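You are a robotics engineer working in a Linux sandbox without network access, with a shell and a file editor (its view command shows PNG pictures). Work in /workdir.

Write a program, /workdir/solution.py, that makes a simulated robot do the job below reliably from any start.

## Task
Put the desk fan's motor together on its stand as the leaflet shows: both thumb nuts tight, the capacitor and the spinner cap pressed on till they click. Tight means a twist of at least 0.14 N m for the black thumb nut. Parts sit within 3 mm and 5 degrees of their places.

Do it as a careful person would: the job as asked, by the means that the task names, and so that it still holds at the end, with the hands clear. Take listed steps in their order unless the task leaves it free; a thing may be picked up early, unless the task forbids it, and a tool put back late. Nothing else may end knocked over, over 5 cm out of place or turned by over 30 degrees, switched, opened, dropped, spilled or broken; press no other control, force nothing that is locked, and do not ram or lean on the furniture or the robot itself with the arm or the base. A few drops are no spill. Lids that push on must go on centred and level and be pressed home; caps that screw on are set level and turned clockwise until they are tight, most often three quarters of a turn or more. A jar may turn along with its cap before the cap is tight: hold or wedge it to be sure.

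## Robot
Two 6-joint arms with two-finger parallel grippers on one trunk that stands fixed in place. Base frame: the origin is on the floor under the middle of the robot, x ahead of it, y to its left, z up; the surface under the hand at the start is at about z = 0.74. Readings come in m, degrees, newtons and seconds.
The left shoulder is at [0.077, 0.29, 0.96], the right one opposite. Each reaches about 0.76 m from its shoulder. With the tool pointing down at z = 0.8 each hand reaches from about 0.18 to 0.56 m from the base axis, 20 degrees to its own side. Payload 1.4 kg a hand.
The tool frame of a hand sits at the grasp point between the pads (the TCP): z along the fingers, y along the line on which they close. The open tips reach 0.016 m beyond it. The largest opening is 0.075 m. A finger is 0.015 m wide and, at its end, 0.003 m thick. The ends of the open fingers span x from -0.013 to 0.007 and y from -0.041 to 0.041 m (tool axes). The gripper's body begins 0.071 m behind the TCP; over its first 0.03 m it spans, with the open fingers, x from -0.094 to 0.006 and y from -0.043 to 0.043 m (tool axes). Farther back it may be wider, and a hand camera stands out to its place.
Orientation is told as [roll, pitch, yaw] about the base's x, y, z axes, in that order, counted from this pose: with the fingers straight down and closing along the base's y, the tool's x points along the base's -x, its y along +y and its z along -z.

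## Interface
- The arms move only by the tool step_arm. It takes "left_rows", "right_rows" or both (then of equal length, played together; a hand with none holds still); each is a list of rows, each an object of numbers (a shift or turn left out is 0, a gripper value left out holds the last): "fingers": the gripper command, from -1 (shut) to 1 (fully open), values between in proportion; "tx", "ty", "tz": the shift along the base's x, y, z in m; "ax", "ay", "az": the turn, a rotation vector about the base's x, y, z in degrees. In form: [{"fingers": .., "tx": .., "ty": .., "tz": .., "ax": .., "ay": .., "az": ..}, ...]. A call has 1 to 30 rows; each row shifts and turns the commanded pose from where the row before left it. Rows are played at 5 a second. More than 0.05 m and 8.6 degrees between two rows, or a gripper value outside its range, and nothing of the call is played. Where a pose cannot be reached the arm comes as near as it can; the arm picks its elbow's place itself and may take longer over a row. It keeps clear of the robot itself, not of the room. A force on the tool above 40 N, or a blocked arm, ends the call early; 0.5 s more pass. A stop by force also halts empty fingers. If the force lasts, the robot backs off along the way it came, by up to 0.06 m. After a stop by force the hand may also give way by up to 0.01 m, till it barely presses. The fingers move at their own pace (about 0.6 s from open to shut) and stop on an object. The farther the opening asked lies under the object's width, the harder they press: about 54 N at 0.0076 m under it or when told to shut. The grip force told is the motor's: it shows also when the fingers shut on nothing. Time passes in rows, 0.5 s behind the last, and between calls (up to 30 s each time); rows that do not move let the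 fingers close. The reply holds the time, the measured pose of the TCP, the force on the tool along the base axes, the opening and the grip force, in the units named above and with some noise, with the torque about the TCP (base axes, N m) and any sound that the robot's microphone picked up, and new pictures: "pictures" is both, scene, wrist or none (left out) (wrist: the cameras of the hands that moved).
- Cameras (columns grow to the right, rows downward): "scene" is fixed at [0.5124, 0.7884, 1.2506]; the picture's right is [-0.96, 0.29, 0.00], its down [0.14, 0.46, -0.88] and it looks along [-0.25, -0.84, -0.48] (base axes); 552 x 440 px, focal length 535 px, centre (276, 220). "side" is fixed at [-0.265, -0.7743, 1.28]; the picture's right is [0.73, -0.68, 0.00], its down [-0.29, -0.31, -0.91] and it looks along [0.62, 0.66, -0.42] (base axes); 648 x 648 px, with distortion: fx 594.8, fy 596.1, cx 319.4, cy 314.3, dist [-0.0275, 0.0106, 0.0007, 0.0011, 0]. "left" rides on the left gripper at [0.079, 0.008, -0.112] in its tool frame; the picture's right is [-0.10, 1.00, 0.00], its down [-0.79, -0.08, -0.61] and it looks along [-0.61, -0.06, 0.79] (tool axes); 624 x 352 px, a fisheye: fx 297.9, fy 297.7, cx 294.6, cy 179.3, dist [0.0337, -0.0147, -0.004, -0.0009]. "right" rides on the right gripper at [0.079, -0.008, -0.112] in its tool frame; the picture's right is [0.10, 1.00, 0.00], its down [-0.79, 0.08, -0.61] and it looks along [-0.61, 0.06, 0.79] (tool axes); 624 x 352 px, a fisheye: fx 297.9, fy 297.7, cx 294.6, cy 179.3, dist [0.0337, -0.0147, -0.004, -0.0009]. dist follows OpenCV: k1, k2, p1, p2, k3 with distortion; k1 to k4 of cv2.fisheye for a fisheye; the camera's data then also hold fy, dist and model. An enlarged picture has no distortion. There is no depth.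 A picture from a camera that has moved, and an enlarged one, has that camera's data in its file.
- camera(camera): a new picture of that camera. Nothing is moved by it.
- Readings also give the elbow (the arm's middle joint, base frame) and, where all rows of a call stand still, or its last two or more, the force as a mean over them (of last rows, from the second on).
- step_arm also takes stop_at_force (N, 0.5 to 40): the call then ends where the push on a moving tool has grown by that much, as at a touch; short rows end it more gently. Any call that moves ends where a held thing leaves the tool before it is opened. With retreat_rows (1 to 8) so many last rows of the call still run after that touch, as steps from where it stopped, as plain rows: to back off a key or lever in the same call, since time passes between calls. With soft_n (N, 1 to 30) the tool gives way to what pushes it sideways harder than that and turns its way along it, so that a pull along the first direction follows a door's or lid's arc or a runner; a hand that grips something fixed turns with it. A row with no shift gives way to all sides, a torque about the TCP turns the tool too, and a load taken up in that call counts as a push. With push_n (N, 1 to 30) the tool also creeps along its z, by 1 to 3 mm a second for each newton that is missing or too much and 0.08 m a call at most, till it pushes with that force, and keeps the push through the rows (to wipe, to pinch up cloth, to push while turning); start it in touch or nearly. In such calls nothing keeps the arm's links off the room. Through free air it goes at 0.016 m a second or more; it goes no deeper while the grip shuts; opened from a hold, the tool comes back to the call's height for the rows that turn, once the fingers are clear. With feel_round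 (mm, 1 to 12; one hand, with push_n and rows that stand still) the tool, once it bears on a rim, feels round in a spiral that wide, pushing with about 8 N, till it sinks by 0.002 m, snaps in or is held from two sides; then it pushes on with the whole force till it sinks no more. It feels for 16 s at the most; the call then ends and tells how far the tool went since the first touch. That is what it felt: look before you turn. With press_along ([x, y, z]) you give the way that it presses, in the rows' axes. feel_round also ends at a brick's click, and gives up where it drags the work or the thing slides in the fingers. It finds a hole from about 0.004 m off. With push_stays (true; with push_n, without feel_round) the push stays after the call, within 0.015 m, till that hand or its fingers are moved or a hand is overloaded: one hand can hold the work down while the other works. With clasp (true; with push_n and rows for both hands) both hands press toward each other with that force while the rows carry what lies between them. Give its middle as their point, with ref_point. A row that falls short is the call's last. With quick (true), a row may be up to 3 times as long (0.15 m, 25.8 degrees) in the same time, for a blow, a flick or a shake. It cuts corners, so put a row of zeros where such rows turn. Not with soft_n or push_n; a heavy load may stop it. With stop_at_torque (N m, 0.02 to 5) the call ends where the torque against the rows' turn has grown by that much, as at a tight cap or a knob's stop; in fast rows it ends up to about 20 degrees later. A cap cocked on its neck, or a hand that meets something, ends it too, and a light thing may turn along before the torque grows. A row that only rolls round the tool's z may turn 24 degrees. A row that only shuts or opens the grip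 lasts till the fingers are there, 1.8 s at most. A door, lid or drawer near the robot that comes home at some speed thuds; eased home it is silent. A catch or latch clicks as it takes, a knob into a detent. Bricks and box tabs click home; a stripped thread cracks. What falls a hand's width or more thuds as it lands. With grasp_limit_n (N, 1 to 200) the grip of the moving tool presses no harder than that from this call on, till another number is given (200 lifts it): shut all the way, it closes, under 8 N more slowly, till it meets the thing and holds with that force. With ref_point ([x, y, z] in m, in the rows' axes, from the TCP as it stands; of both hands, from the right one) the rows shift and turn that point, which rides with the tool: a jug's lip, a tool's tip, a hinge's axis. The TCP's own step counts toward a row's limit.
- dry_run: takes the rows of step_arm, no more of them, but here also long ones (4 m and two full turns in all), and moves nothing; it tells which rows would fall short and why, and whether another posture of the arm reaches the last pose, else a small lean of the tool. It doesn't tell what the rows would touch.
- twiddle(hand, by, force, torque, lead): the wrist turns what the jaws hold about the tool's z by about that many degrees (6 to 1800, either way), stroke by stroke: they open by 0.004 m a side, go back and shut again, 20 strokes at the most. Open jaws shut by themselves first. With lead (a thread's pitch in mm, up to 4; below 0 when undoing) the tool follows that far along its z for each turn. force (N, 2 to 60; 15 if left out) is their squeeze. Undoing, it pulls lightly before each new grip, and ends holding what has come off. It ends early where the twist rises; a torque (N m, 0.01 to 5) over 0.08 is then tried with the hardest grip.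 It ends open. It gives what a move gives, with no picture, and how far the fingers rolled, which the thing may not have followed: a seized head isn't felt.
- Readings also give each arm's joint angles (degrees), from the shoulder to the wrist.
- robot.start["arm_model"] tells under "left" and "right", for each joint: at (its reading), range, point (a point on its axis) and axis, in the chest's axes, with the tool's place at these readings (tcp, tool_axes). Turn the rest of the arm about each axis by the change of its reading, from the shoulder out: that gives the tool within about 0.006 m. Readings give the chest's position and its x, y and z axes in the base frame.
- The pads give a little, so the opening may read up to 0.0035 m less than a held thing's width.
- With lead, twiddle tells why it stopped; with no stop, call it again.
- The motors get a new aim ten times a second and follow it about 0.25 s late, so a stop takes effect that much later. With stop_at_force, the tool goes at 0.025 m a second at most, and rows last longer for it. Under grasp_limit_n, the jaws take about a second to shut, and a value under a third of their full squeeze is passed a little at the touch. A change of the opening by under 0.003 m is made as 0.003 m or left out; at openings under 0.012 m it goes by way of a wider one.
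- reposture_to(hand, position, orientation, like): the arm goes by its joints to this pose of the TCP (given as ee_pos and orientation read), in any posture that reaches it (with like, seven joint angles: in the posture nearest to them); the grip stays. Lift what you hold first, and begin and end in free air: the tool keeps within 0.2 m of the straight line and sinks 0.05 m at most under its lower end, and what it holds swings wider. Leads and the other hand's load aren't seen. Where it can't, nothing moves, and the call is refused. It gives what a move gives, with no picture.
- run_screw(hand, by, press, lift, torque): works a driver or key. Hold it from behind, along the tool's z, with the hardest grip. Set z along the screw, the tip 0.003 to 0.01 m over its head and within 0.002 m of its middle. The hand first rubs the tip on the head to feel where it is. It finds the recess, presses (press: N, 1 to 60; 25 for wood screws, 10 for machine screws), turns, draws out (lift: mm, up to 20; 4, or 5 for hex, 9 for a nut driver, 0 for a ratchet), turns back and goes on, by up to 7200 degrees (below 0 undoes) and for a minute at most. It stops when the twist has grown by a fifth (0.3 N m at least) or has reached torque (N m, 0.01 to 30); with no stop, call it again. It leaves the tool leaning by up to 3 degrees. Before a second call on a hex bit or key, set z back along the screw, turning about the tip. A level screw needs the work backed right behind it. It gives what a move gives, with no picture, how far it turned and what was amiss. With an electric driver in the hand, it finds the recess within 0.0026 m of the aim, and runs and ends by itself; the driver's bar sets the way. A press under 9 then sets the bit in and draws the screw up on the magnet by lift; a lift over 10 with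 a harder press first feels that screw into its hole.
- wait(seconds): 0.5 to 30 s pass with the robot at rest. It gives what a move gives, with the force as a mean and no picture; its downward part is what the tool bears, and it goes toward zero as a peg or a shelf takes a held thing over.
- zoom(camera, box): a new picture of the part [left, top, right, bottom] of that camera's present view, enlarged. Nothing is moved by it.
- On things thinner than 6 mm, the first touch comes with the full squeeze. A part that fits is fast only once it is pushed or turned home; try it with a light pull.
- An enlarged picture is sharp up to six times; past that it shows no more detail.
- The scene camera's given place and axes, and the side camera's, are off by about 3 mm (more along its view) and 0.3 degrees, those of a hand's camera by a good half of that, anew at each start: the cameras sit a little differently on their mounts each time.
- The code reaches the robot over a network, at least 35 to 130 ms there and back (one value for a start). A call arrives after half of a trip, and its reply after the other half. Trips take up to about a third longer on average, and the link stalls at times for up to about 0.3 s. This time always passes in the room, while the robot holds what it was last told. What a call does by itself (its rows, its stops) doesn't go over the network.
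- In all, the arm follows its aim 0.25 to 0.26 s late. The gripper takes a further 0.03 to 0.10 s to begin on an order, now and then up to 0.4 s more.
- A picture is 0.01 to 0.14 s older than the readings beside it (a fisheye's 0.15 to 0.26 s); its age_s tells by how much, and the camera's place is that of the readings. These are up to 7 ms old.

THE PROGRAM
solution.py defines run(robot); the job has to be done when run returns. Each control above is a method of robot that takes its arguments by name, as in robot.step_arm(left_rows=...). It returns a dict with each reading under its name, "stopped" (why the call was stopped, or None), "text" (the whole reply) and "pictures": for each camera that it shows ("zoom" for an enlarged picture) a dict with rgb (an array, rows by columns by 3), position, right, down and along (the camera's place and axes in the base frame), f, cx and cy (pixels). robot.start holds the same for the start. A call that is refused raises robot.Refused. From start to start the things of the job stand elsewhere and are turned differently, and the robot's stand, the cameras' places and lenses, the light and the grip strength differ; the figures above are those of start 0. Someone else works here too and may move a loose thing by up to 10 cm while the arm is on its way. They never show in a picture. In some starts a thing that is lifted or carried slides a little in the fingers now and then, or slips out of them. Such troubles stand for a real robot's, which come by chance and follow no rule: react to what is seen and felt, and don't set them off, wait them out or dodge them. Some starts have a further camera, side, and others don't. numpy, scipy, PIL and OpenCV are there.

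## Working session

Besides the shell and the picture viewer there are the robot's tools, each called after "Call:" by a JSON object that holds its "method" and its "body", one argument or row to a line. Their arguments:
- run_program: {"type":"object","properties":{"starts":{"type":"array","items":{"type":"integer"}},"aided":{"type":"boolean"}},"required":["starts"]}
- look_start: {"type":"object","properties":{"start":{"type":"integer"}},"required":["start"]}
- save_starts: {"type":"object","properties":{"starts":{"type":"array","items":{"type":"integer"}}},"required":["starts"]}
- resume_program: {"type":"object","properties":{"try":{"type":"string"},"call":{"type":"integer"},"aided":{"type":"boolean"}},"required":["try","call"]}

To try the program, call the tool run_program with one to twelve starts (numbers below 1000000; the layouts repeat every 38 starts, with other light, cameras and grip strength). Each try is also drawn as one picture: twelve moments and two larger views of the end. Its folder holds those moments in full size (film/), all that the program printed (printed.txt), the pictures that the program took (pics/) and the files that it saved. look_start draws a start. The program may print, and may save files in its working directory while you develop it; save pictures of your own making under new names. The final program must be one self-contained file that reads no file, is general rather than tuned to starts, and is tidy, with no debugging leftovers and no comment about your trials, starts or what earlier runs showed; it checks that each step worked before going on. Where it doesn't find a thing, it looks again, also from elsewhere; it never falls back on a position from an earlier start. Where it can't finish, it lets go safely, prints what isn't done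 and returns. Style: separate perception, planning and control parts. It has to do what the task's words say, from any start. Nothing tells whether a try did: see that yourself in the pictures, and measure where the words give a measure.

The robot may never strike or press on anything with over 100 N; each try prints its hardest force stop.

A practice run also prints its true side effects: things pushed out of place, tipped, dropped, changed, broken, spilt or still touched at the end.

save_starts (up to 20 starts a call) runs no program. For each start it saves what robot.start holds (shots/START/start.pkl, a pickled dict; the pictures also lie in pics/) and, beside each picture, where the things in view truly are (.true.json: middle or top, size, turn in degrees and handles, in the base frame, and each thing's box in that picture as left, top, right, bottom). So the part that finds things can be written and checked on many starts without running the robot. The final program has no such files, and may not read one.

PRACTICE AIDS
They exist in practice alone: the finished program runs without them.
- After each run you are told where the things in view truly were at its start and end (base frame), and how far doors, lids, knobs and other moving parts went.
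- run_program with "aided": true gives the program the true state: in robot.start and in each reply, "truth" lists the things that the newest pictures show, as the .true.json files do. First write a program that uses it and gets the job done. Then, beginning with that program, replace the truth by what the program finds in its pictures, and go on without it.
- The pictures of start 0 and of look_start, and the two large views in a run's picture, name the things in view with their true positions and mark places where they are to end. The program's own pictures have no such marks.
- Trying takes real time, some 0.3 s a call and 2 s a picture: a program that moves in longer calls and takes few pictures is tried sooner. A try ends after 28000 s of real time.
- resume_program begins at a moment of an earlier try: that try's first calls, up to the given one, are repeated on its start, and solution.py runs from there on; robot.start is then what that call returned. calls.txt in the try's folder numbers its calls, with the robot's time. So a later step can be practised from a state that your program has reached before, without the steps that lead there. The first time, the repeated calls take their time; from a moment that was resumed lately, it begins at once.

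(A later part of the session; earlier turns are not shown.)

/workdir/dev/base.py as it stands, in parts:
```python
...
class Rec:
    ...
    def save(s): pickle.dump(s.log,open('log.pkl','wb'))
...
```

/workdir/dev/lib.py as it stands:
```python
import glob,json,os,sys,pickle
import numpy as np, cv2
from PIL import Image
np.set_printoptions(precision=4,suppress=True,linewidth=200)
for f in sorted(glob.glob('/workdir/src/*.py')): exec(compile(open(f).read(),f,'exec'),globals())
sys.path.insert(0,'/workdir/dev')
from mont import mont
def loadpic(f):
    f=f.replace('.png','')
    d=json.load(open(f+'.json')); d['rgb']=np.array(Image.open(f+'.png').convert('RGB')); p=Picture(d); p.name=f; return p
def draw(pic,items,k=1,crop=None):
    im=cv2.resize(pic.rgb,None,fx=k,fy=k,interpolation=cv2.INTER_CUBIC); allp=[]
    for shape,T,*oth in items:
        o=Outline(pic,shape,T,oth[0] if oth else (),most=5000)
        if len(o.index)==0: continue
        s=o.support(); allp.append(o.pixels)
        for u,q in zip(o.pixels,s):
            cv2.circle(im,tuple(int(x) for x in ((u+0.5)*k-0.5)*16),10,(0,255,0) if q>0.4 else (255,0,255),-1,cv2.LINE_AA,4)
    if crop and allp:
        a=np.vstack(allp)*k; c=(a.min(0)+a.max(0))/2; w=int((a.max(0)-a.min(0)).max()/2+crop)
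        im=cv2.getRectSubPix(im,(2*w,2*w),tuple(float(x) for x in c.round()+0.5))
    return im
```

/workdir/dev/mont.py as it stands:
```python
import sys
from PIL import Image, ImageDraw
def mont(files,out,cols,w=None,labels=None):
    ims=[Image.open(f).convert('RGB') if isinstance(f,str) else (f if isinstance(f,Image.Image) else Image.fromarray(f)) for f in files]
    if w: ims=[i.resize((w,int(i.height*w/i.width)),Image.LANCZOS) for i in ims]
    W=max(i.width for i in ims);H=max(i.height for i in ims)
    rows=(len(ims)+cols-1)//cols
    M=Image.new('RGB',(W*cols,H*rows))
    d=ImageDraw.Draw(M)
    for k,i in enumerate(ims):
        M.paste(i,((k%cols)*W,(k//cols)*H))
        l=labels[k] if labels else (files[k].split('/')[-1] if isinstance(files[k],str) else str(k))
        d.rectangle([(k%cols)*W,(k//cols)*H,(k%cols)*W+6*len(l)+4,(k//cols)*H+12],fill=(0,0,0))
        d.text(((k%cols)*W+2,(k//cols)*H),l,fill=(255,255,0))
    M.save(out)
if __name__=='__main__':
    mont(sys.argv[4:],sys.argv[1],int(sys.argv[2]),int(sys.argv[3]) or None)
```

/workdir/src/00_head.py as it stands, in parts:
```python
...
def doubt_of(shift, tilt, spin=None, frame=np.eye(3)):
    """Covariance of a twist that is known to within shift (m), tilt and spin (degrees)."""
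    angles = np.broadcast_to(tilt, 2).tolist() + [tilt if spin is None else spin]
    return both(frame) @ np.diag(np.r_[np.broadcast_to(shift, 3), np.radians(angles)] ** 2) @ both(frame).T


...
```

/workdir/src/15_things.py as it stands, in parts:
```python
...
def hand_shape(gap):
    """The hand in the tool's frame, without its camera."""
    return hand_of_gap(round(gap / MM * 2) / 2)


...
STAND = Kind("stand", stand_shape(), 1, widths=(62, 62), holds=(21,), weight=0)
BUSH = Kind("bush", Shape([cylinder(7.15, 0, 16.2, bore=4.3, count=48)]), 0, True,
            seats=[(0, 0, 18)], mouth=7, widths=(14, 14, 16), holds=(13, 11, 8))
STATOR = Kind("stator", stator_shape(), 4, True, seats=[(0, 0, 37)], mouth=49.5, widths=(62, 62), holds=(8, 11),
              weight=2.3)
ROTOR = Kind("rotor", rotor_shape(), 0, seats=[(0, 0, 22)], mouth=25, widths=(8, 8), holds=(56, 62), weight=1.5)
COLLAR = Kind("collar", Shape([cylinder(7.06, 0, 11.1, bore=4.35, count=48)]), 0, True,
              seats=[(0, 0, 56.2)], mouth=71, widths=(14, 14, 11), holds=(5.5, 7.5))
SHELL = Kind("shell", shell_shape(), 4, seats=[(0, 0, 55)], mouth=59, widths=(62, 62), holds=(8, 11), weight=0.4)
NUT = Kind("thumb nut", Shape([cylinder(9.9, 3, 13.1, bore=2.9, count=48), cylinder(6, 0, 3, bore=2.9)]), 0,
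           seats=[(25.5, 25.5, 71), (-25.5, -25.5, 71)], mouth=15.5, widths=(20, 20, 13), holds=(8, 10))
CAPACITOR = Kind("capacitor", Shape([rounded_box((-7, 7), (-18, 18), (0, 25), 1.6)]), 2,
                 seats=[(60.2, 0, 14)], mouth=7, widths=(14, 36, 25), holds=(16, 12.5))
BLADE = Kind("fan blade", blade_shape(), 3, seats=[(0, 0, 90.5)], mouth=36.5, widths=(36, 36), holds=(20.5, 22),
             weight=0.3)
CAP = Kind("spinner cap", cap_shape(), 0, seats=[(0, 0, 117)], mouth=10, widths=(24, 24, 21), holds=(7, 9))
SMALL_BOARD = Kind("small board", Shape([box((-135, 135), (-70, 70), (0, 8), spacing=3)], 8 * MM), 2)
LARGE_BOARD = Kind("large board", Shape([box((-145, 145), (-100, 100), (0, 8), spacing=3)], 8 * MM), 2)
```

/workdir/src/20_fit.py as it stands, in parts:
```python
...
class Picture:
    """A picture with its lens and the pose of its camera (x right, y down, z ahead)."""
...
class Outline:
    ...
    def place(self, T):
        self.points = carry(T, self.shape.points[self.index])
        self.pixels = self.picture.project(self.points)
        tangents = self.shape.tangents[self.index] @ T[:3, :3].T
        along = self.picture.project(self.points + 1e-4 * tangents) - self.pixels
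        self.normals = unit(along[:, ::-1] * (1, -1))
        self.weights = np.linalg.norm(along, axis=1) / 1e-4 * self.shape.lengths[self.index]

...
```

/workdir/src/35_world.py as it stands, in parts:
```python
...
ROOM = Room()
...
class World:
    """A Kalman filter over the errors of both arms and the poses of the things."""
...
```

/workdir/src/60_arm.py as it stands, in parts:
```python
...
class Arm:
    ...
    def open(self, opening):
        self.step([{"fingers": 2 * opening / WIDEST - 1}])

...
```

Call:
{"method": "run_program", "body": {
  "starts": [1,3,4,5,6,8,17,20,21,24,34,35],
  "aided": true
}}

```text
start 1: the program ran to its end; ended at 37 s after 30 calls; force stops 0; side effects: none; picture: runs/029_start1/film.png
truly, at the start (base frame, m): blue motor stand middle [0.416, 0.084, 0.783], turned -57.0 degrees; bronze bush middle [0.504, 0.263, 0.756], turned 151.0 degrees; wound stator middle [0.348, -0.124, 0.763], turned -172.0 degrees; rotor with its shaft middle [0.476, 0.329, 0.804], turned -87.0 degrees; red fibre collar middle [0.472, 0.408, 0.746], turned -177.0 degrees; front motor shell middle [0.217, -0.286, 0.756], turned -113.0 degrees; teal fan blade middle [0.41, -0.279, 0.761], turned 8.0 degrees; black thumb nut middle [0.372, 0.392, 0.754], turned 28.0 degrees; black thumb nut middle [0.296, 0.317, 0.754], turned 108.0 degrees; yellow run capacitor middle [0.283, 0.284, 0.76], turned -87.0 degrees; white spinner cap middle [0.261, 0.425, 0.751], turned 88.0 degrees; small fan parts board middle [0.381, 0.325, 0.752], turned -87.0 degrees; large fan parts board middle [0.358, -0.235, 0.744], turned -90.0 degrees; fan motor leaflet middle [0.636, 0.003, 0.873], turned -92.0 degrees; red t-shirt middle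 [0.641, 0.339, 0.772], its own corners (two of the hem, then the upper outer ends) [[0.637, 0.418, 0.741], [0.645, 0.346, 0.741], [0.543, 0.29, 0.741], [0.718, 0.394, 0.741]], the middle of its top edge [0.619, 0.255, 0.745], 20% lying open
truly, at the end (base frame, m): blue motor stand middle [0.416, 0.084, 0.783], turned -57.0 degrees; bronze bush middle [0.504, 0.263, 0.756], turned 151.0 degrees; wound stator middle [0.348, -0.124, 0.763], turned -172.0 degrees; rotor with its shaft middle [0.476, 0.329, 0.804], turned -87.0 degrees; red fibre collar middle [0.472, 0.408, 0.746], turned -177.0 degrees; front motor shell middle [0.217, -0.286, 0.756], turned -113.0 degrees; teal fan blade middle [0.41, -0.279, 0.761], turned 8.0 degrees; black thumb nut middle [0.372, 0.392, 0.754], turned 28.0 degrees; black thumb nut middle [0.296, 0.317, 0.754], turned 108.0 degrees; yellow run capacitor middle [0.283, 0.284, 0.76], turned -87.0 degrees; white spinner cap middle [0.261, 0.425, 0.751], turned 88.0 degrees; small fan parts board middle [0.381, 0.325, 0.752], turned -87.0 degrees; red t-shirt middle [0.641, 0.339, 0.772], its own corners (two of the hem, then the upper outer ends) [[0.637, 0.418, 0.741], [0.645, 0.346, 0.741], [0.543, 0.29, 0.741], [0.718, 0.394, 0.741]], the middle of its top edge [0.619, 0.255, 0.745], 20% lying open; large fan parts board middle [0.358, -0.235, 0.744], turned -90.0 degrees; mug middle [0.02, -0.61, 0.847], turned 110.0 degrees; fan motor leaflet middle [0.636, 0.003, 0.873], turned -92.0 degrees
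calls 30 sim 36.2 real 129 cpu 18

start 3: the program ran to its end; ended at 42 s after 30 calls; force stops 0; side effects: none; picture: runs/029_start3/film.png
truly, at the start (base frame, m): blue motor stand middle [0.548, 0.124, 0.783], turned -10.0 degrees; bronze bush middle [0.611, 0.285, 0.756], turned 27.0 degrees; wound stator middle [0.394, -0.124, 0.765], turned 171.0 degrees; rotor with its shaft middle [0.605, 0.325, 0.804], turned -90.0 degrees; red fibre collar middle [0.506, 0.3, 0.753], turned -7.0 degrees; front motor shell middle [0.423, -0.291, 0.758], turned 11.0 degrees; teal fan blade middle [0.555, -0.209, 0.761], turned -87.0 degrees; black thumb nut middle [0.382, 0.369, 0.754], turned 105.0 degrees; black thumb nut middle [0.439, 0.266, 0.754], turned -79.0 degrees; yellow run capacitor middle [0.389, 0.27, 0.755], turned -162.0 degrees; white spinner cap middle [0.485, 0.407, 0.754], turned -128.0 degrees; mug middle [0.17, -0.61, 0.847], turned 110.0 degrees; small fan parts board middle [0.51, 0.325, 0.752], turned -90.0 degrees; large fan parts board middle [0.51, -0.203, 0.744], turned -87.0 degrees; green water bowl middle [0.08, -0.73, 0.828], turned 90.0 degrees
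truly, at the end (base frame, m): blue motor stand middle [0.548, 0.124, 0.783], turned -10.0 degrees; bronze bush middle [0.611, 0.285, 0.756], turned 27.0 degrees; wound stator middle [0.394, -0.124, 0.765], turned 171.0 degrees; rotor with its shaft middle [0.605, 0.325, 0.804], turned -90.0 degrees; red fibre collar middle [0.506, 0.3, 0.753], turned -7.0 degrees; front motor shell middle [0.423, -0.291, 0.758], turned 11.0 degrees; teal fan blade middle [0.555, -0.209, 0.761], turned -87.0 degrees; black thumb nut middle [0.382, 0.369, 0.754], turned 105.0 degrees; black thumb nut middle [0.439, 0.266, 0.754], turned -79.0 degrees; yellow run capacitor middle [0.389, 0.27, 0.755], turned -162.0 degrees; white spinner cap middle [0.485, 0.407, 0.754], turned -128.0 degrees; small fan parts board middle [0.51, 0.325, 0.752], turned -90.0 degrees; mug middle [0.17, -0.61, 0.847], turned 110.0 degrees; red t-shirt middle [0.791, 0.339, 0.772], its own corners (two of the hem, then the upper outer ends) [[0.787, 0.418, 0.741], [0.795, 0.346, 0.741], [0.693, 0.29, 0.741], [0.868, 0.394, 0.741]], the middle of its top edge [0.769, 0.255, 0.745], 20% lying open; green water bowl middle [0.08, -0.73, 0.828], turned 90.0 degrees; large fan parts board middle [0.51, -0.203, 0.744], turned -87.0 degrees
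calls 30 sim 40.1 real 121 cpu 16

start 4: the program ran to its end; ended at 39 s after 30 calls; force stops 0; side effects: none; picture: runs/029_start4/film.png
truly, at the start (base frame, m): blue motor stand middle [0.541, -0.004, 0.783], turned -84.0 degrees; bronze bush middle [0.485, 0.289, 0.756], turned 149.0 degrees; wound stator middle [0.4, -0.127, 0.765], turned 79.0 degrees; rotor with its shaft middle [0.605, 0.325, 0.804], turned -90.0 degrees; red fibre collar middle [0.575, 0.38, 0.753], turned 79.0 degrees; front motor shell middle [0.39, -0.313, 0.756], turned 30.0 degrees; teal fan blade middle [0.568, -0.304, 0.761], turned -177.0 degrees; black thumb nut middle [0.5, 0.377, 0.754], turned -17.0 degrees; black thumb nut middle [0.445, 0.243, 0.749], turned -179.0 degrees; yellow run capacitor middle [0.399, 0.316, 0.755], turned 10.0 degrees; white spinner cap middle [0.327, 0.398, 0.752], turned -2.0 degrees; large fan parts board middle [0.506, -0.213, 0.744], turned -93.0 degrees; small fan parts board middle [0.51, 0.325, 0.752], turned -90.0 degrees
truly, at the end (base frame, m): blue motor stand middle [0.541, -0.004, 0.783], turned -84.0 degrees; bronze bush middle [0.485, 0.289, 0.756], turned 149.0 degrees; wound stator middle [0.4, -0.127, 0.765], turned 79.0 degrees; rotor with its shaft middle [0.605, 0.325, 0.804], turned -90.0 degrees; red fibre collar middle [0.575, 0.38, 0.753], turned 79.0 degrees; front motor shell middle [0.39, -0.313, 0.756], turned 30.0 degrees; teal fan blade middle [0.568, -0.304, 0.761], turned -177.0 degrees; black thumb nut middle [0.5, 0.377, 0.754], turned -17.0 degrees; black thumb nut middle [0.445, 0.243, 0.749], turned -179.0 degrees; yellow run capacitor middle [0.399, 0.316, 0.755],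 turned 10.0 degrees; white spinner cap middle [0.327, 0.398, 0.752], turned -2.0 degrees; small fan parts board middle [0.51, 0.325, 0.752], turned -90.0 degrees; mug middle [0.17, -0.61, 0.847], turned 110.0 degrees; red t-shirt middle [0.791, 0.339, 0.772], its own corners (two of the hem, then the upper outer ends) [[0.787, 0.418, 0.741], [0.795, 0.346, 0.741], [0.693, 0.29, 0.741], [0.868, 0.394, 0.741]], the middle of its top edge [0.769, 0.255, 0.745], 20% lying open; green water bowl middle [0.08, -0.73, 0.828], turned 90.0 degrees; large fan parts board middle [0.506, -0.213, 0.744], turned -93.0 degrees
calls 30 sim 37.5 real 119 cpu 16

start 5: the program ran to its end; ended at 38 s after 30 calls; force stops 0; side effects: none; picture: runs/029_start5/film.png
truly, at the start (base frame, m): blue motor stand middle [0.393, 0.109, 0.783], turned -33.0 degrees; bronze bush middle [0.372, 0.245, 0.747], turned -179.0 degrees; wound stator middle [0.249, -0.102, 0.762], turned 71.0 degrees; rotor with its shaft middle [0.456, 0.329, 0.804], turned -90.0 degrees; red fibre collar middle [0.352, 0.327, 0.753], turned -172.0 degrees; front motor shell middle [0.21, -0.293, 0.755], turned 89.0 degrees; teal fan blade middle [0.429, -0.26, 0.761], turned 80.0 degrees; black thumb nut middle [0.359, 0.408, 0.749], turned 126.0 degrees; black thumb nut middle [0.28, 0.323, 0.754], turned -91.0 degrees; yellow run capacitor middle [0.3, 0.275, 0.755], turned -57.0 degrees; white spinner cap middle [0.365, 0.36, 0.758], turned 2.0 degrees; small fan parts board middle [0.361, 0.33, 0.752], turned -90.0 degrees; large fan parts board middle [0.36, -0.22, 0.744], turned -90.0 degrees; fan motor leaflet middle [0.648, -0.003, 0.873], turned -90.0 degrees; red t-shirt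 middle [0.641, 0.339, 0.772], its own corners (two of the hem, then the upper outer ends) [[0.637, 0.418, 0.741], [0.645, 0.346, 0.741], [0.543, 0.29, 0.741], [0.718, 0.394, 0.741]], the middle of its top edge [0.619, 0.255, 0.745], 20% lying open
truly, at the end (base frame, m): blue motor stand middle [0.393, 0.109, 0.783], turned -33.0 degrees; bronze bush middle [0.372, 0.245, 0.747], turned -179.0 degrees; wound stator middle [0.249, -0.102, 0.762], turned 71.0 degrees; rotor with its shaft middle [0.456, 0.329, 0.804], turned -90.0 degrees; red fibre collar middle [0.352, 0.327, 0.753], turned -172.0 degrees; front motor shell middle [0.21, -0.293, 0.755], turned 89.0 degrees; teal fan blade middle [0.429, -0.26, 0.761], turned 80.0 degrees; black thumb nut middle [0.359, 0.408, 0.749], turned 126.0 degrees; black thumb nut middle [0.28, 0.323, 0.754], turned -91.0 degrees; yellow run capacitor middle [0.3, 0.275, 0.755], turned -57.0 degrees; white spinner cap middle [0.365, 0.36, 0.758], turned 2.0 degrees; small fan parts board middle [0.361, 0.33, 0.752], turned -90.0 degrees; red t-shirt middle [0.641, 0.339, 0.772], its own corners (two of the hem, then the upper outer ends) [[0.637, 0.418, 0.741], [0.645, 0.346, 0.741], [0.543, 0.29, 0.741], [0.718, 0.394, 0.741]], the middle of its top edge [0.619, 0.255, 0.745], 20% lying open; large fan parts board middle [0.36, -0.22, 0.744], turned -90.0 degrees; mug middle [0.02, -0.61, 0.847], turned 110.0 degrees; fan motor leaflet middle [0.648, -0.003, 0.873], turned -90.0 degrees
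calls 30 sim 36.6 real 119 cpu 15

start 6: the program ran to its end; ended at 38 s after 30 calls; force stops 0; side effects: none; picture: runs/029_start6/film.png
truly, at the start (base frame, m): blue motor stand middle [0.404, -0.011, 0.783], turned 33.0 degrees; bronze bush middle [0.508, 0.298, 0.747], turned -86.0 degrees; wound stator middle [0.264, -0.193, 0.765], turned 164.0 degrees; rotor with its shaft middle [0.455, 0.325, 0.804], turned -90.0 degrees; red fibre collar middle [0.463, 0.386, 0.753], turned -12.0 degrees; front motor shell middle [0.223, -0.307, 0.755], turned -81.0 degrees; teal fan blade middle [0.421, -0.242, 0.761], turned 101.0 degrees; black thumb nut middle [0.34, 0.36, 0.754], turned 146.0 degrees; black thumb nut middle [0.298, 0.317, 0.754], turned -122.0 degrees; yellow run capacitor middle [0.205, 0.296, 0.751], turned 162.0 degrees; white spinner cap middle [0.281, 0.379, 0.758], turned 162.0 degrees; large fan parts board middle [0.36, -0.22, 0.744], turned -90.0 degrees; small fan parts board middle [0.36, 0.325, 0.752], turned -90.0 degrees; fan motor leaflet middle [0.644, 0.004, 0.873], turned -88.0 degrees; red t-shirt middle [0.641, 0.339, 0.772], its own corners (two of the hem, then the upper outer ends) [[0.637, 0.418, 0.741], [0.645, 0.346, 0.741], [0.543, 0.29, 0.741], [0.718, 0.394, 0.741]], the middle of its top edge [0.619, 0.255, 0.745], 20% lying open
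truly, at the end (base frame, m): blue motor stand middle [0.404, -0.011, 0.783], turned 33.0 degrees; bronze bush middle [0.508, 0.298, 0.747], turned -86.0 degrees; wound stator middle [0.264, -0.193, 0.765], turned 164.0 degrees; rotor with its shaft middle [0.455, 0.325, 0.804], turned -90.0 degrees; red fibre collar middle [0.463, 0.386, 0.753], turned -12.0 degrees; front motor shell middle [0.223, -0.307, 0.755], turned -81.0 degrees; teal fan blade middle [0.421, -0.242, 0.761], turned 101.0 degrees; black thumb nut middle [0.34, 0.36, 0.754], turned 146.0 degrees; black thumb nut middle [0.298, 0.317, 0.754], turned -122.0 degrees; yellow run capacitor middle [0.205, 0.296, 0.751], turned 162.0 degrees; white spinner cap middle [0.281, 0.379, 0.758], turned 162.0 degrees; small fan parts board middle [0.36, 0.325, 0.752], turned -90.0 degrees; red t-shirt middle [0.641, 0.339, 0.772], its own corners (two of the hem, then the upper outer ends) [[0.637, 0.418, 0.741], [0.645, 0.346, 0.741], [0.543, 0.29, 0.741], [0.718, 0.394, 0.741]], the middle of its top edge [0.619, 0.255, 0.745], 20% lying open; large fan parts board middle [0.36, -0.22, 0.744], turned -90.0 degrees; mug middle [0.02, -0.61, 0.847], turned 110.0 degrees; fan motor leaflet middle [0.644, 0.004, 0.873], turned -88.0 degrees
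calls 30 sim 36.8 real 124 cpu 16

start 8: the program ran to its end; ended at 40 s after 30 calls; force stops 0; side effects: none; picture: runs/029_start8/film.png
truly, at the start (base frame, m): blue motor stand middle [0.33, -0.15, 0.783], turned 149.0 degrees; bronze bush middle [0.471, 0.14, 0.756], turned -76.0 degrees; wound stator middle [0.406, -0.301, 0.765], turned -97.0 degrees; rotor with its shaft middle [0.461, 0.182, 0.804], turned -89.0 degrees; red fibre collar middle [0.376, 0.114, 0.753], turned -141.0 degrees; front motor shell middle [0.22, -0.373, 0.755], turned 93.0 degrees; teal fan blade middle [0.414, -0.443, 0.761], turned 84.0 degrees; black thumb nut middle [0.311, 0.265, 0.749], turned -8.0 degrees; black thumb nut middle [0.331, 0.145, 0.754], turned -89.0 degrees; yellow run capacitor middle [0.284, 0.177, 0.755], turned -20.0 degrees; white spinner cap middle [0.218, 0.247, 0.754], turned 132.0 degrees; large fan parts board middle [0.374, -0.376, 0.744], turned -88.0 degrees; small fan parts board middle [0.366, 0.181, 0.752], turned -89.0 degrees; fan motor leaflet middle [0.648, -0.187, 0.873], turned -90.0 degrees
truly, at the end (base frame, m): blue motor stand middle [0.33, -0.15, 0.783], turned 149.0 degrees; bronze bush middle [0.471, 0.14, 0.756], turned -76.0 degrees; wound stator middle [0.406, -0.301, 0.765], turned -97.0 degrees; rotor with its shaft middle [0.461, 0.182, 0.804], turned -89.0 degrees; red fibre collar middle [0.376, 0.114, 0.753], turned -141.0 degrees; front motor shell middle [0.22, -0.373, 0.755], turned 93.0 degrees; teal fan blade middle [0.414, -0.443, 0.761], turned 84.0 degrees; black thumb nut middle [0.311, 0.265, 0.749], turned -8.0 degrees; black thumb nut middle [0.331, 0.145, 0.754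], turned -89.0 degrees; yellow run capacitor middle [0.284, 0.177, 0.755], turned -20.0 degrees; white spinner cap middle [0.218, 0.247, 0.754], turned 132.0 degrees; small fan parts board middle [0.366, 0.181, 0.752], turned -89.0 degrees; large fan parts board middle [0.374, -0.376, 0.744], turned -88.0 degrees; red t-shirt middle [0.641, 0.189, 0.772], its own corners (two of the hem, then the upper outer ends) [[0.637, 0.268, 0.741], [0.645, 0.196, 0.741], [0.543, 0.14, 0.741], [0.718, 0.244, 0.741]], the middle of its top edge [0.619, 0.105, 0.745], 20% lying open; mug middle [0.02, -0.76, 0.847], turned 110.0 degrees; light switch rocker middle [0.734, 0.1, 1.193], turned to 7.0 degrees (shut -7.0, open 7.0)
truly, parts that move: light switch rocker turns from -7 (shut) to 7 (open) degrees: 7 at the start, 7 to 7 on the way, 7 at the end
calls 30 sim 38.4 real 123 cpu 19

start 17: the program ran to its end; ended at 39 s after 30 calls; force stops 0; side effects: none; picture: runs/029_start17/film.png
truly, at the start (base frame, m): blue motor stand middle [0.444, 0.091, 0.783], turned 78.0 degrees; bronze bush middle [0.262, 0.31, 0.748], turned -148.0 degrees; wound stator middle [0.287, -0.181, 0.765], turned -10.0 degrees; rotor with its shaft middle [0.505, 0.275, 0.804], turned -90.0 degrees; red fibre collar middle [0.498, 0.211, 0.753], turned 46.0 degrees; front motor shell middle [0.305, -0.36, 0.756], turned -81.0 degrees; teal fan blade middle [0.473, -0.242, 0.761], turned 159.0 degrees; black thumb nut middle [0.387, 0.356, 0.746], turned 27.0 degrees; black thumb nut middle [0.375, 0.239, 0.754], turned -90.0 degrees; yellow run capacitor middle [0.26, 0.214, 0.751], turned -171.0 degrees; white spinner cap middle [0.328, 0.337, 0.758],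 turned -17.0 degrees; small fan parts board middle [0.41, 0.275, 0.752], turned -90.0 degrees; large fan parts board middle [0.405, -0.274, 0.744], turned -94.0 degrees; red t-shirt middle [0.691, 0.289, 0.772], its own corners (two of the hem, then the upper outer ends) [[0.687, 0.368, 0.741], [0.695, 0.296, 0.741], [0.593, 0.24, 0.741], [0.768, 0.344, 0.741]], the middle of its top edge [0.669, 0.205, 0.745], 20% lying open
truly, at the end (base frame, m): blue motor stand middle [0.444, 0.091, 0.783], turned 78.0 degrees; bronze bush middle [0.262, 0.31, 0.748], turned -148.0 degrees; wound stator middle [0.287, -0.181, 0.765], turned -10.0 degrees; rotor with its shaft middle [0.505, 0.275, 0.804], turned -90.0 degrees; red fibre collar middle [0.498, 0.211, 0.753], turned 46.0 degrees; front motor shell middle [0.305, -0.36, 0.756], turned -81.0 degrees; teal fan blade middle [0.473, -0.242, 0.761], turned 159.0 degrees; black thumb nut middle [0.387, 0.356, 0.746], turned 27.0 degrees; black thumb nut middle [0.375, 0.239, 0.754], turned -90.0 degrees; yellow run capacitor middle [0.26, 0.214, 0.751], turned -171.0 degrees; white spinner cap middle [0.328, 0.337, 0.758], turned -17.0 degrees; small fan parts board middle [0.41, 0.275, 0.752], turned -90.0 degrees; red t-shirt middle [0.691, 0.289, 0.772], its own corners (two of the hem, then the upper outer ends) [[0.687, 0.368, 0.741], [0.695, 0.296, 0.741], [0.593, 0.24, 0.741], [0.768, 0.344, 0.741]], the middle of its top edge [0.669, 0.205, 0.745], 20% lying open; large fan parts board middle [0.405, -0.274, 0.744], turned -94.0 degrees; mug middle [0.07, -0.66, 0.847], turned 110.0 degrees; fan motor leaflet middle [0.696, -0.055, 0.873], turned -91.0 degrees
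calls 30 sim 37.6 real 115 cpu 15

start 20: the program ran to its end; ended at 39 s after 30 calls; force stops 0; side effects: none; picture: runs/029_start20/film.png
truly, at the start (base frame, m): blue motor stand middle [0.431, 0.042, 0.783], turned -175.0 degrees; bronze bush middle [0.51, 0.293, 0.747], turned -87.0 degrees; wound stator middle [0.249, -0.098, 0.761], turned 168.0 degrees; rotor with its shaft middle [0.455, 0.325, 0.804], turned -90.0 degrees; red fibre collar middle [0.48, 0.383, 0.753], turned 119.0 degrees; front motor shell middle [0.209, -0.287, 0.755], turned 176.0 degrees; teal fan blade middle [0.401, -0.319, 0.761], turned -144.0 degrees; black thumb nut middle [0.325, 0.361, 0.754], turned -90.0 degrees; black thumb nut middle [0.216, 0.31, 0.748], turned -131.0 degrees; yellow run capacitor middle [0.216, 0.264, 0.753], turned -180.0 degrees; white spinner cap middle [0.316, 0.407, 0.754], turned 66.0 degrees; small fan parts board middle [0.36, 0.325, 0.752], turned -90.0 degrees; large fan parts board middle [0.36, -0.22, 0.744], turned -90.0 degrees; fan motor leaflet middle [0.622, -0.025, 0.873], turned -90.0 degrees; red t-shirt middle [0.641, 0.339, 0.772], its own corners (two of the hem, then the upper outer ends) [[0.637, 0.418, 0.741], [0.645, 0.346, 0.741], [0.543, 0.29, 0.741], [0.718, 0.394, 0.741]], the middle of its top edge [0.619, 0.255, 0.745], 20% lying open
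truly, at the end (base frame, m): blue motor stand middle [0.431, 0.042, 0.783], turned -175.0 degrees; bronze bush middle [0.51, 0.293, 0.747], turned -87.0 degrees; wound stator middle [0.249, -0.098, 0.761], turned 168.0 degrees; rotor with its shaft middle [0.455, 0.325, 0.804], turned -90.0 degrees; red fibre collar middle [0.48, 0.383, 0.753], turned 119.0 degrees; front motor shell middle [0.209, -0.287, 0.755], turned 176.0 degrees; teal fan blade middle [0.401, -0.319, 0.761], turned -144.0 degrees; black thumb nut middle [0.325, 0.361, 0.754], turned -90.0 degrees; black thumb nut middle [0.216, 0.31, 0.748], turned -131.0 degrees; yellow run capacitor middle [0.216, 0.264, 0.753], turned -180.0 degrees; white spinner cap middle [0.316, 0.407, 0.754], turned 66.0 degrees; small fan parts board middle [0.36, 0.325, 0.752], turned -90.0 degrees; red t-shirt middle [0.641, 0.339, 0.772], its own corners (two of the hem, then the upper outer ends) [[0.637, 0.418, 0.741], [0.645, 0.346, 0.741], [0.543, 0.29, 0.741], [0.718, 0.394, 0.741]], the middle of its top edge [0.619, 0.255, 0.745], 20% lying open; large fan parts board middle [0.36, -0.22, 0.744], turned -90.0 degrees; mug middle [0.02, -0.61, 0.847], turned 110.0 degrees; light switch rocker middle [0.734, 0.25, 1.193], turned to 7.0 degrees (shut -7.0, open 7.0)
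truly, parts that move: light switch rocker turns from -7 (shut) to 7 (open) degrees: 7 at the start, 7 to 7 on the way, 7 at the end
calls 30 sim 37.2 real 126 cpu 17

start 21: the program ran to its end; ended at 42 s after 30 calls; force stops 0; side effects: none; picture: runs/029_start21/film.png
truly, at the start (base frame, m): blue motor stand middle [0.542, 0.021, 0.783], turned 108.0 degrees; bronze bush middle [0.661, 0.278, 0.747], turned -88.0 degrees; wound stator middle [0.42, -0.158, 0.761], turned 22.0 degrees; rotor with its shaft middle [0.605, 0.275, 0.804], turned -90.0 degrees; red fibre collar middle [0.626, 0.333, 0.753], turned 89.0 degrees; front motor shell middle [0.371, -0.369, 0.755], turned 20.0 degrees; teal fan blade middle [0.531, -0.367, 0.761], turned 160.0 degrees; black thumb nut middle [0.387, 0.297, 0.754], turned -44.0 degrees; black thumb nut middle [0.363, 0.219, 0.749], turned 92.0 degrees; yellow run capacitor middle [0.426, 0.208, 0.755], turned -65.0 degrees; white spinner cap middle [0.453, 0.355, 0.755], turned 155.0 degrees; large fan parts board middle [0.507, -0.283, 0.744], turned -91.0 degrees; small fan parts board middle [0.51, 0.275, 0.752], turned -90.0 degrees
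truly, at the end (base frame, m): blue motor stand middle [0.542, 0.021, 0.783], turned 108.0 degrees; bronze bush middle [0.661, 0.278, 0.747], turned -88.0 degrees; wound stator middle [0.42, -0.158, 0.761], turned 22.0 degrees; rotor with its shaft middle [0.605, 0.275, 0.804], turned -90.0 degrees; red fibre collar middle [0.626, 0.333, 0.753], turned 89.0 degrees; front motor shell middle [0.371, -0.369, 0.755], turned 20.0 degrees; teal fan blade middle [0.531, -0.367, 0.761], turned 160.0 degrees; black thumb nut middle [0.387, 0.297, 0.754], turned -44.0 degrees; black thumb nut middle [0.363, 0.219, 0.749], turned 92.0 degrees; yellow run capacitor middle [0.426, 0.208, 0.755], turned -65.0 degrees; white spinner cap middle [0.453, 0.355, 0.755], turned 155.0 degrees; small fan parts board middle [0.51, 0.275, 0.752], turned -90.0 degrees; mug middle [0.17, -0.66, 0.847], turned 110.0 degrees; red t-shirt middle [0.791, 0.289, 0.772], its own corners (two of the hem, then the upper outer ends) [[0.787, 0.368, 0.741], [0.795, 0.296, 0.741], [0.693, 0.24, 0.741], [0.868, 0.344, 0.741]], the middle of its top edge [0.769, 0.206, 0.745], 20% lying open; large fan parts board middle [0.507, -0.283, 0.744], turned -91.0 degrees; insulating tape middle [-0.03, -0.62, 0.809], turned 90.0 degrees
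calls 30 sim 40.1 real 138 cpu 19

start 24: the program ran to its end; ended at 38 s after 30 calls; force stops 0; side effects: none; picture: runs/029_start24/film.png
truly, at the start (base frame, m): blue motor stand middle [0.473, -0.02, 0.783], turned -123.0 degrees; bronze bush middle [0.423, 0.219, 0.756], turned -144.0 degrees; wound stator middle [0.317, -0.218, 0.763], turned 58.0 degrees; rotor with its shaft middle [0.505, 0.225, 0.804], turned -90.0 degrees; red fibre collar middle [0.488, 0.187, 0.753], turned 167.0 degrees; front motor shell middle [0.321, -0.374, 0.758], turned -123.0 degrees; teal fan blade middle [0.475, -0.36, 0.761], turned -180.0 degrees; black thumb nut middle [0.34, 0.305, 0.748], turned 149.0 degrees; black thumb nut middle [0.32, 0.197, 0.754], turned -21.0 degrees; yellow run capacitor middle [0.262, 0.178, 0.752], turned -180.0 degrees; white spinner cap middle [0.259, 0.299, 0.75], turned 173.0 degrees; small fan parts board middle [0.41, 0.225, 0.752], turned -90.0 degrees; large fan parts board middle [0.409, -0.338, 0.744], turned -97.0 degrees
truly, at the end (base frame, m): blue motor stand middle [0.473, -0.02, 0.783], turned -123.0 degrees; bronze bush middle [0.423, 0.219, 0.756], turned -144.0 degrees; wound stator middle [0.317, -0.218, 0.763], turned 58.0 degrees; rotor with its shaft middle [0.505, 0.225, 0.804], turned -90.0 degrees; red fibre collar middle [0.488, 0.187, 0.753], turned 167.0 degrees; front motor shell middle [0.321, -0.374, 0.758], turned -123.0 degrees; teal fan blade middle [0.475, -0.36, 0.761], turned -180.0 degrees; black thumb nut middle [0.34, 0.305, 0.748], turned 149.0 degrees; black thumb nut middle [0.32, 0.197, 0.754], turned -21.0 degrees; yellow run capacitor middle [0.262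, 0.178, 0.752], turned -180.0 degrees; white spinner cap middle [0.259, 0.299, 0.75], turned 173.0 degrees; small fan parts board middle [0.41, 0.225, 0.752], turned -90.0 degrees; red t-shirt middle [0.691, 0.239, 0.772], its own corners (two of the hem, then the upper outer ends) [[0.687, 0.318, 0.741], [0.695, 0.246, 0.741], [0.593, 0.19, 0.741], [0.768, 0.294, 0.741]], the middle of its top edge [0.669, 0.155, 0.745], 20% lying open; large fan parts board middle [0.409, -0.338, 0.744], turned -97.0 degrees; mug middle [0.07, -0.71, 0.847], turned 110.0 degrees; fan motor leaflet middle [0.7, -0.098, 0.873], turned -89.0 degrees
truly, parts that move: light switch rocker turns from -7 (shut) to 7 (open) degrees: 7 at the start, 7 to 7 on the way, 7 at the end
calls 30 sim 36.5 real 138 cpu 19

start 34: the program ran to its end; ended at 42 s after 30 calls; force stops 0; side effects: none; picture: runs/029_start34/film.png
truly, at the start (base frame, m): blue motor stand middle [0.444, -0.017, 0.783], turned 10.0 degrees; bronze bush middle [0.404, 0.336, 0.756], turned -173.0 degrees; wound stator middle [0.263, -0.186, 0.765], turned 70.0 degrees; rotor with its shaft middle [0.455, 0.275, 0.804], turned -90.0 degrees; red fibre collar middle [0.492, 0.226, 0.753], turned -60.0 degrees; front motor shell middle [0.261, -0.329, 0.758], turned 107.0 degrees; teal fan blade middle [0.424, -0.31, 0.761], turned -164.0 degrees; black thumb nut middle [0.207, 0.339, 0.746], turned 147.0 degrees; black thumb nut middle [0.295, 0.274, 0.754], turned -77.0 degrees; yellow run capacitor middle [0.26, 0.239, 0.76], turned -90.0 degrees; white spinner cap middle [0.187, 0.305, 0.751], turned 40.0 degrees; large fan parts board middle [0.352, -0.263, 0.744], turned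 -87.0 degrees; small fan parts board middle [0.36, 0.275, 0.752], turned -90.0 degrees; fan motor leaflet middle [0.651, -0.049, 0.873], turned -90.0 degrees; steel test chassis middle [0.53, 0.15, 1.391], turned -90.0 degrees; red t-shirt middle [0.641, 0.289, 0.772], its own corners (two of the hem, then the upper outer ends) [[0.637, 0.368, 0.741], [0.645, 0.296, 0.741], [0.543, 0.24, 0.741], [0.718, 0.344, 0.741]], the middle of its top edge [0.619, 0.205, 0.745], 20% lying open
truly, at the end (base frame, m): blue motor stand middle [0.444, -0.017, 0.783], turned 10.0 degrees; bronze bush middle [0.404, 0.336, 0.756], turned -173.0 degrees; wound stator middle [0.263, -0.186, 0.765], turned 70.0 degrees; rotor with its shaft middle [0.455, 0.275, 0.804], turned -90.0 degrees; red fibre collar middle [0.492, 0.226, 0.753], turned -60.0 degrees; front motor shell middle [0.261, -0.329, 0.758], turned 107.0 degrees; teal fan blade middle [0.424, -0.31, 0.761], turned -164.0 degrees; black thumb nut middle [0.207, 0.339, 0.746], turned 147.0 degrees; black thumb nut middle [0.295, 0.274, 0.754], turned -77.0 degrees; yellow run capacitor middle [0.26, 0.239, 0.76], turned -90.0 degrees; white spinner cap middle [0.187, 0.305, 0.751], turned 40.0 degrees; small fan parts board middle [0.36, 0.275, 0.752], turned -90.0 degrees; red t-shirt middle [0.641, 0.289, 0.772], its own corners (two of the hem, then the upper outer ends) [[0.637, 0.368, 0.741], [0.645, 0.296, 0.741], [0.543, 0.24, 0.741], [0.718, 0.344, 0.741]], the middle of its top edge [0.619, 0.205, 0.745], 20% lying open; large fan parts board middle [0.352, -0.263, 0.744], turned -87.0 degrees; mug middle [0.02, -0.66, 0.847], turned 110.0 degrees; fan motor leaflet middle [0.651, -0.049, 0.873], turned -90.0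 degrees
calls 30 sim 40.2 real 128 cpu 16

start 35: the program ran to its end; ended at 38 s after 30 calls; force stops 0; side effects: none; picture: runs/029_start35/film.png
truly, at the start (base frame, m): blue motor stand middle [0.452, 0.047, 0.783], turned -145.0 degrees; bronze bush middle [0.526, 0.328, 0.756], turned -5.0 degrees; wound stator middle [0.288, -0.157, 0.762], turned -135.0 degrees; rotor with its shaft middle [0.505, 0.275, 0.804], turned -90.0 degrees; red fibre collar middle [0.456, 0.327, 0.753], turned 11.0 degrees; front motor shell middle [0.317, -0.368, 0.755], turned 87.0 degrees; teal fan blade middle [0.467, -0.213, 0.761], turned -175.0 degrees; black thumb nut middle [0.404, 0.314, 0.754], turned -165.0 degrees; black thumb nut middle [0.356, 0.22, 0.754], turned 149.0 degrees; yellow run capacitor middle [0.268, 0.268, 0.752], turned 180.0 degrees; white spinner cap middle [0.31, 0.354, 0.755], turned 53.0 degrees; small fan parts board middle [0.41, 0.275, 0.752], turned -90.0 degrees; large fan parts board middle [0.41, -0.27, 0.744], turned -90.0 degrees; mug middle [0.07, -0.66, 0.847], turned 110.0 degrees; red t-shirt middle [0.691, 0.289, 0.772], its own corners (two of the hem, then the upper outer ends) [[0.687, 0.368, 0.741], [0.695, 0.296, 0.741], [0.593, 0.24, 0.741], [0.768, 0.344, 0.741]], the middle of its top edge [0.669, 0.205, 0.745], 20% lying open
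truly, at the end (base frame, m): blue motor stand middle [0.452, 0.047, 0.783], turned -145.0 degrees; bronze bush middle [0.526, 0.328, 0.756], turned -5.0 degrees; wound stator middle [0.288, -0.157, 0.762], turned -135.0 degrees; rotor with its shaft middle [0.505, 0.275, 0.804], turned -90.0 degrees; red fibre collar middle [0.456, 0.327, 0.753], turned 11.0 degrees; front motor shell middle [0.317, -0.368, 0.755], turned 87.0 degrees; teal fan blade middle [0.467, -0.213, 0.761], turned -175.0 degrees; black thumb nut middle [0.404, 0.314, 0.754], turned -165.0 degrees; black thumb nut middle [0.356, 0.22, 0.754], turned 149.0 degrees; yellow run capacitor middle [0.268, 0.268, 0.752], turned 180.0 degrees; white spinner cap middle [0.31, 0.354, 0.755], turned 53.0 degrees; small fan parts board middle [0.41, 0.275, 0.752], turned -90.0 degrees; red t-shirt middle [0.691, 0.289, 0.772], its own corners (two of the hem, then the upper outer ends) [[0.687, 0.368, 0.741], [0.695, 0.296, 0.741], [0.593, 0.24, 0.741], [0.768, 0.344, 0.741]], the middle of its top edge [0.669, 0.205, 0.745], 20% lying open; large fan parts board middle [0.41, -0.27, 0.744], turned -90.0 degrees; mug middle [0.07, -0.66, 0.847], turned 110.0 degrees; fan motor leaflet middle [0.685, -0.046, 0.873], turned -92.0 degrees
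calls 30 sim 37.0 real 129 cpu 19
```

```bash
cd /workdir; cat > dev/rec.py <<'E'
from lib import *
STARTS=[1,3,4,5,6,8,17,20,21,24,34,35]
NAMES={STAND:'blue motor stand',SMALL_BOARD:'small fan parts board',LARGE_BOARD:'large fan parts board',BUSH:'bronze bush',STATOR:'wound stator',ROTOR:'rotor with its shaft',COLLAR:'red fibre collar',SHELL:'front motor shell',NUT:'black thumb nut',CAPACITOR:'yellow run capacitor',BLADE:'teal fan blade',CAP:'white spinner cap'}
KIND={v:k for k,v in NAMES.items()}
def load(s):
    d=pickle.load(open(f'/workdir/runs/029_start{s}/rec.pkl','rb')); w=World(d['start'])
    for h,m,e in zip(w.hands,d['mounts'],d['errors']): h.mount=m; h.model.errors=e
    for t,T in zip(w.things,d['big']): w.place(t,ROOM,T,doubt_of(.001,.3))
    truth={}
    for r in d['rec']:
        h=w.hands[r['side']=='right']; data=dict(d['start']['pictures'][r['side']]); data['rgb']=r['rgb']
        if r['tag']=='zoom':
            data.update(f=r['focal'][0],fy=r['focal'][1],cx=r['centre'][0]+.5,cy=r['centre'][1]+.5,model=None,dist=np.zeros(5))
        else:
            for t in r['truth']: truth[(t['name'],tuple(t['centre']))]=t
        p=Picture(data); p.pose=r['pose']; p.hand=h; p.tool=r['tool']; p.blockers=[(hand_shape(r['gap']),r['tool'])]; r['pic']=p
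    return w,d['rec'],list(truth.values()),d
if __name__=='__main__':
    rows=[]
    for s in (3,6,20):
        w,rec,truth,d=load(s); ims=[r['rgb'] for r in rec if r['tag']!='zoom']
        rows+=[np.hstack(ims[:4]),np.hstack(ims[4:])]
    Image.fromarray(np.vstack(rows)).resize((1872,1584)).save('/workdir/v/a.png')
E
python3 dev/rec.py && grep -hE "\] (mid|side|near|far)" runs/029_start3/dev.txt runs/029_start20/dev.txt | cut -c1-80; grep -h match runs/029_*/dev.txt | awk '{k=$4; s=($5=="score")?$6:$7; n[k]++; if(s<0.5)b[k]++} END{for(k in n)print k,n[k],b[k]}'
```

```text
[1 3] mid [ 0.38 -0.07  0.97] 10.000000000000012 45.0
[4 6] side [ 0.42 -0.31  0.98] 19.999999999999993 -105.00000000000001
[6 14] near [ 0.43 -0.24  0.92] 19.999999999999993 -90.00000000000001
[10 17] far [ 0.5  -0.18  0.9 ] 19.999999999999993 -14.999999999999996
[14 26] mid [0.38 0.06 0.97] 10.000000000000012 -45.000000000000014
[17 29] side [0.38 0.28 0.97] 0.0 -0.0
[19 35] near [0.41 0.33 0.92] 0.0 -0.0
[26 38] far [0.53 0.33 0.91] 10.000000000000012 -0.0
[1 3] mid [ 0.36 -0.03  0.97] 10.000000000000012 14.999999999999998
[4 4] side [ 0.38 -0.28  0.97] 0.0 -0.0
[6 10] near [ 0.32 -0.23  0.91] 19.999999999999993 -14.999999999999996
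[10 14] far [ 0.44 -0.22  0.92] 10.000000000000012 -45.000000000000014
[14 21] mid [0.38 0.07 0.97] 10.000000000000012 -45.000000000000014
[17 24] side [0.38 0.29 0.98] 0.0 -0.0
[19 30] near [0.32 0.32 0.92] 19.999999999999993 -14.999999999999996
[25 33] far [0.44 0.33 0.92] 10.000000000000012 -45.000000000000014
stand 120 23
small 48 5
large 48 2
```

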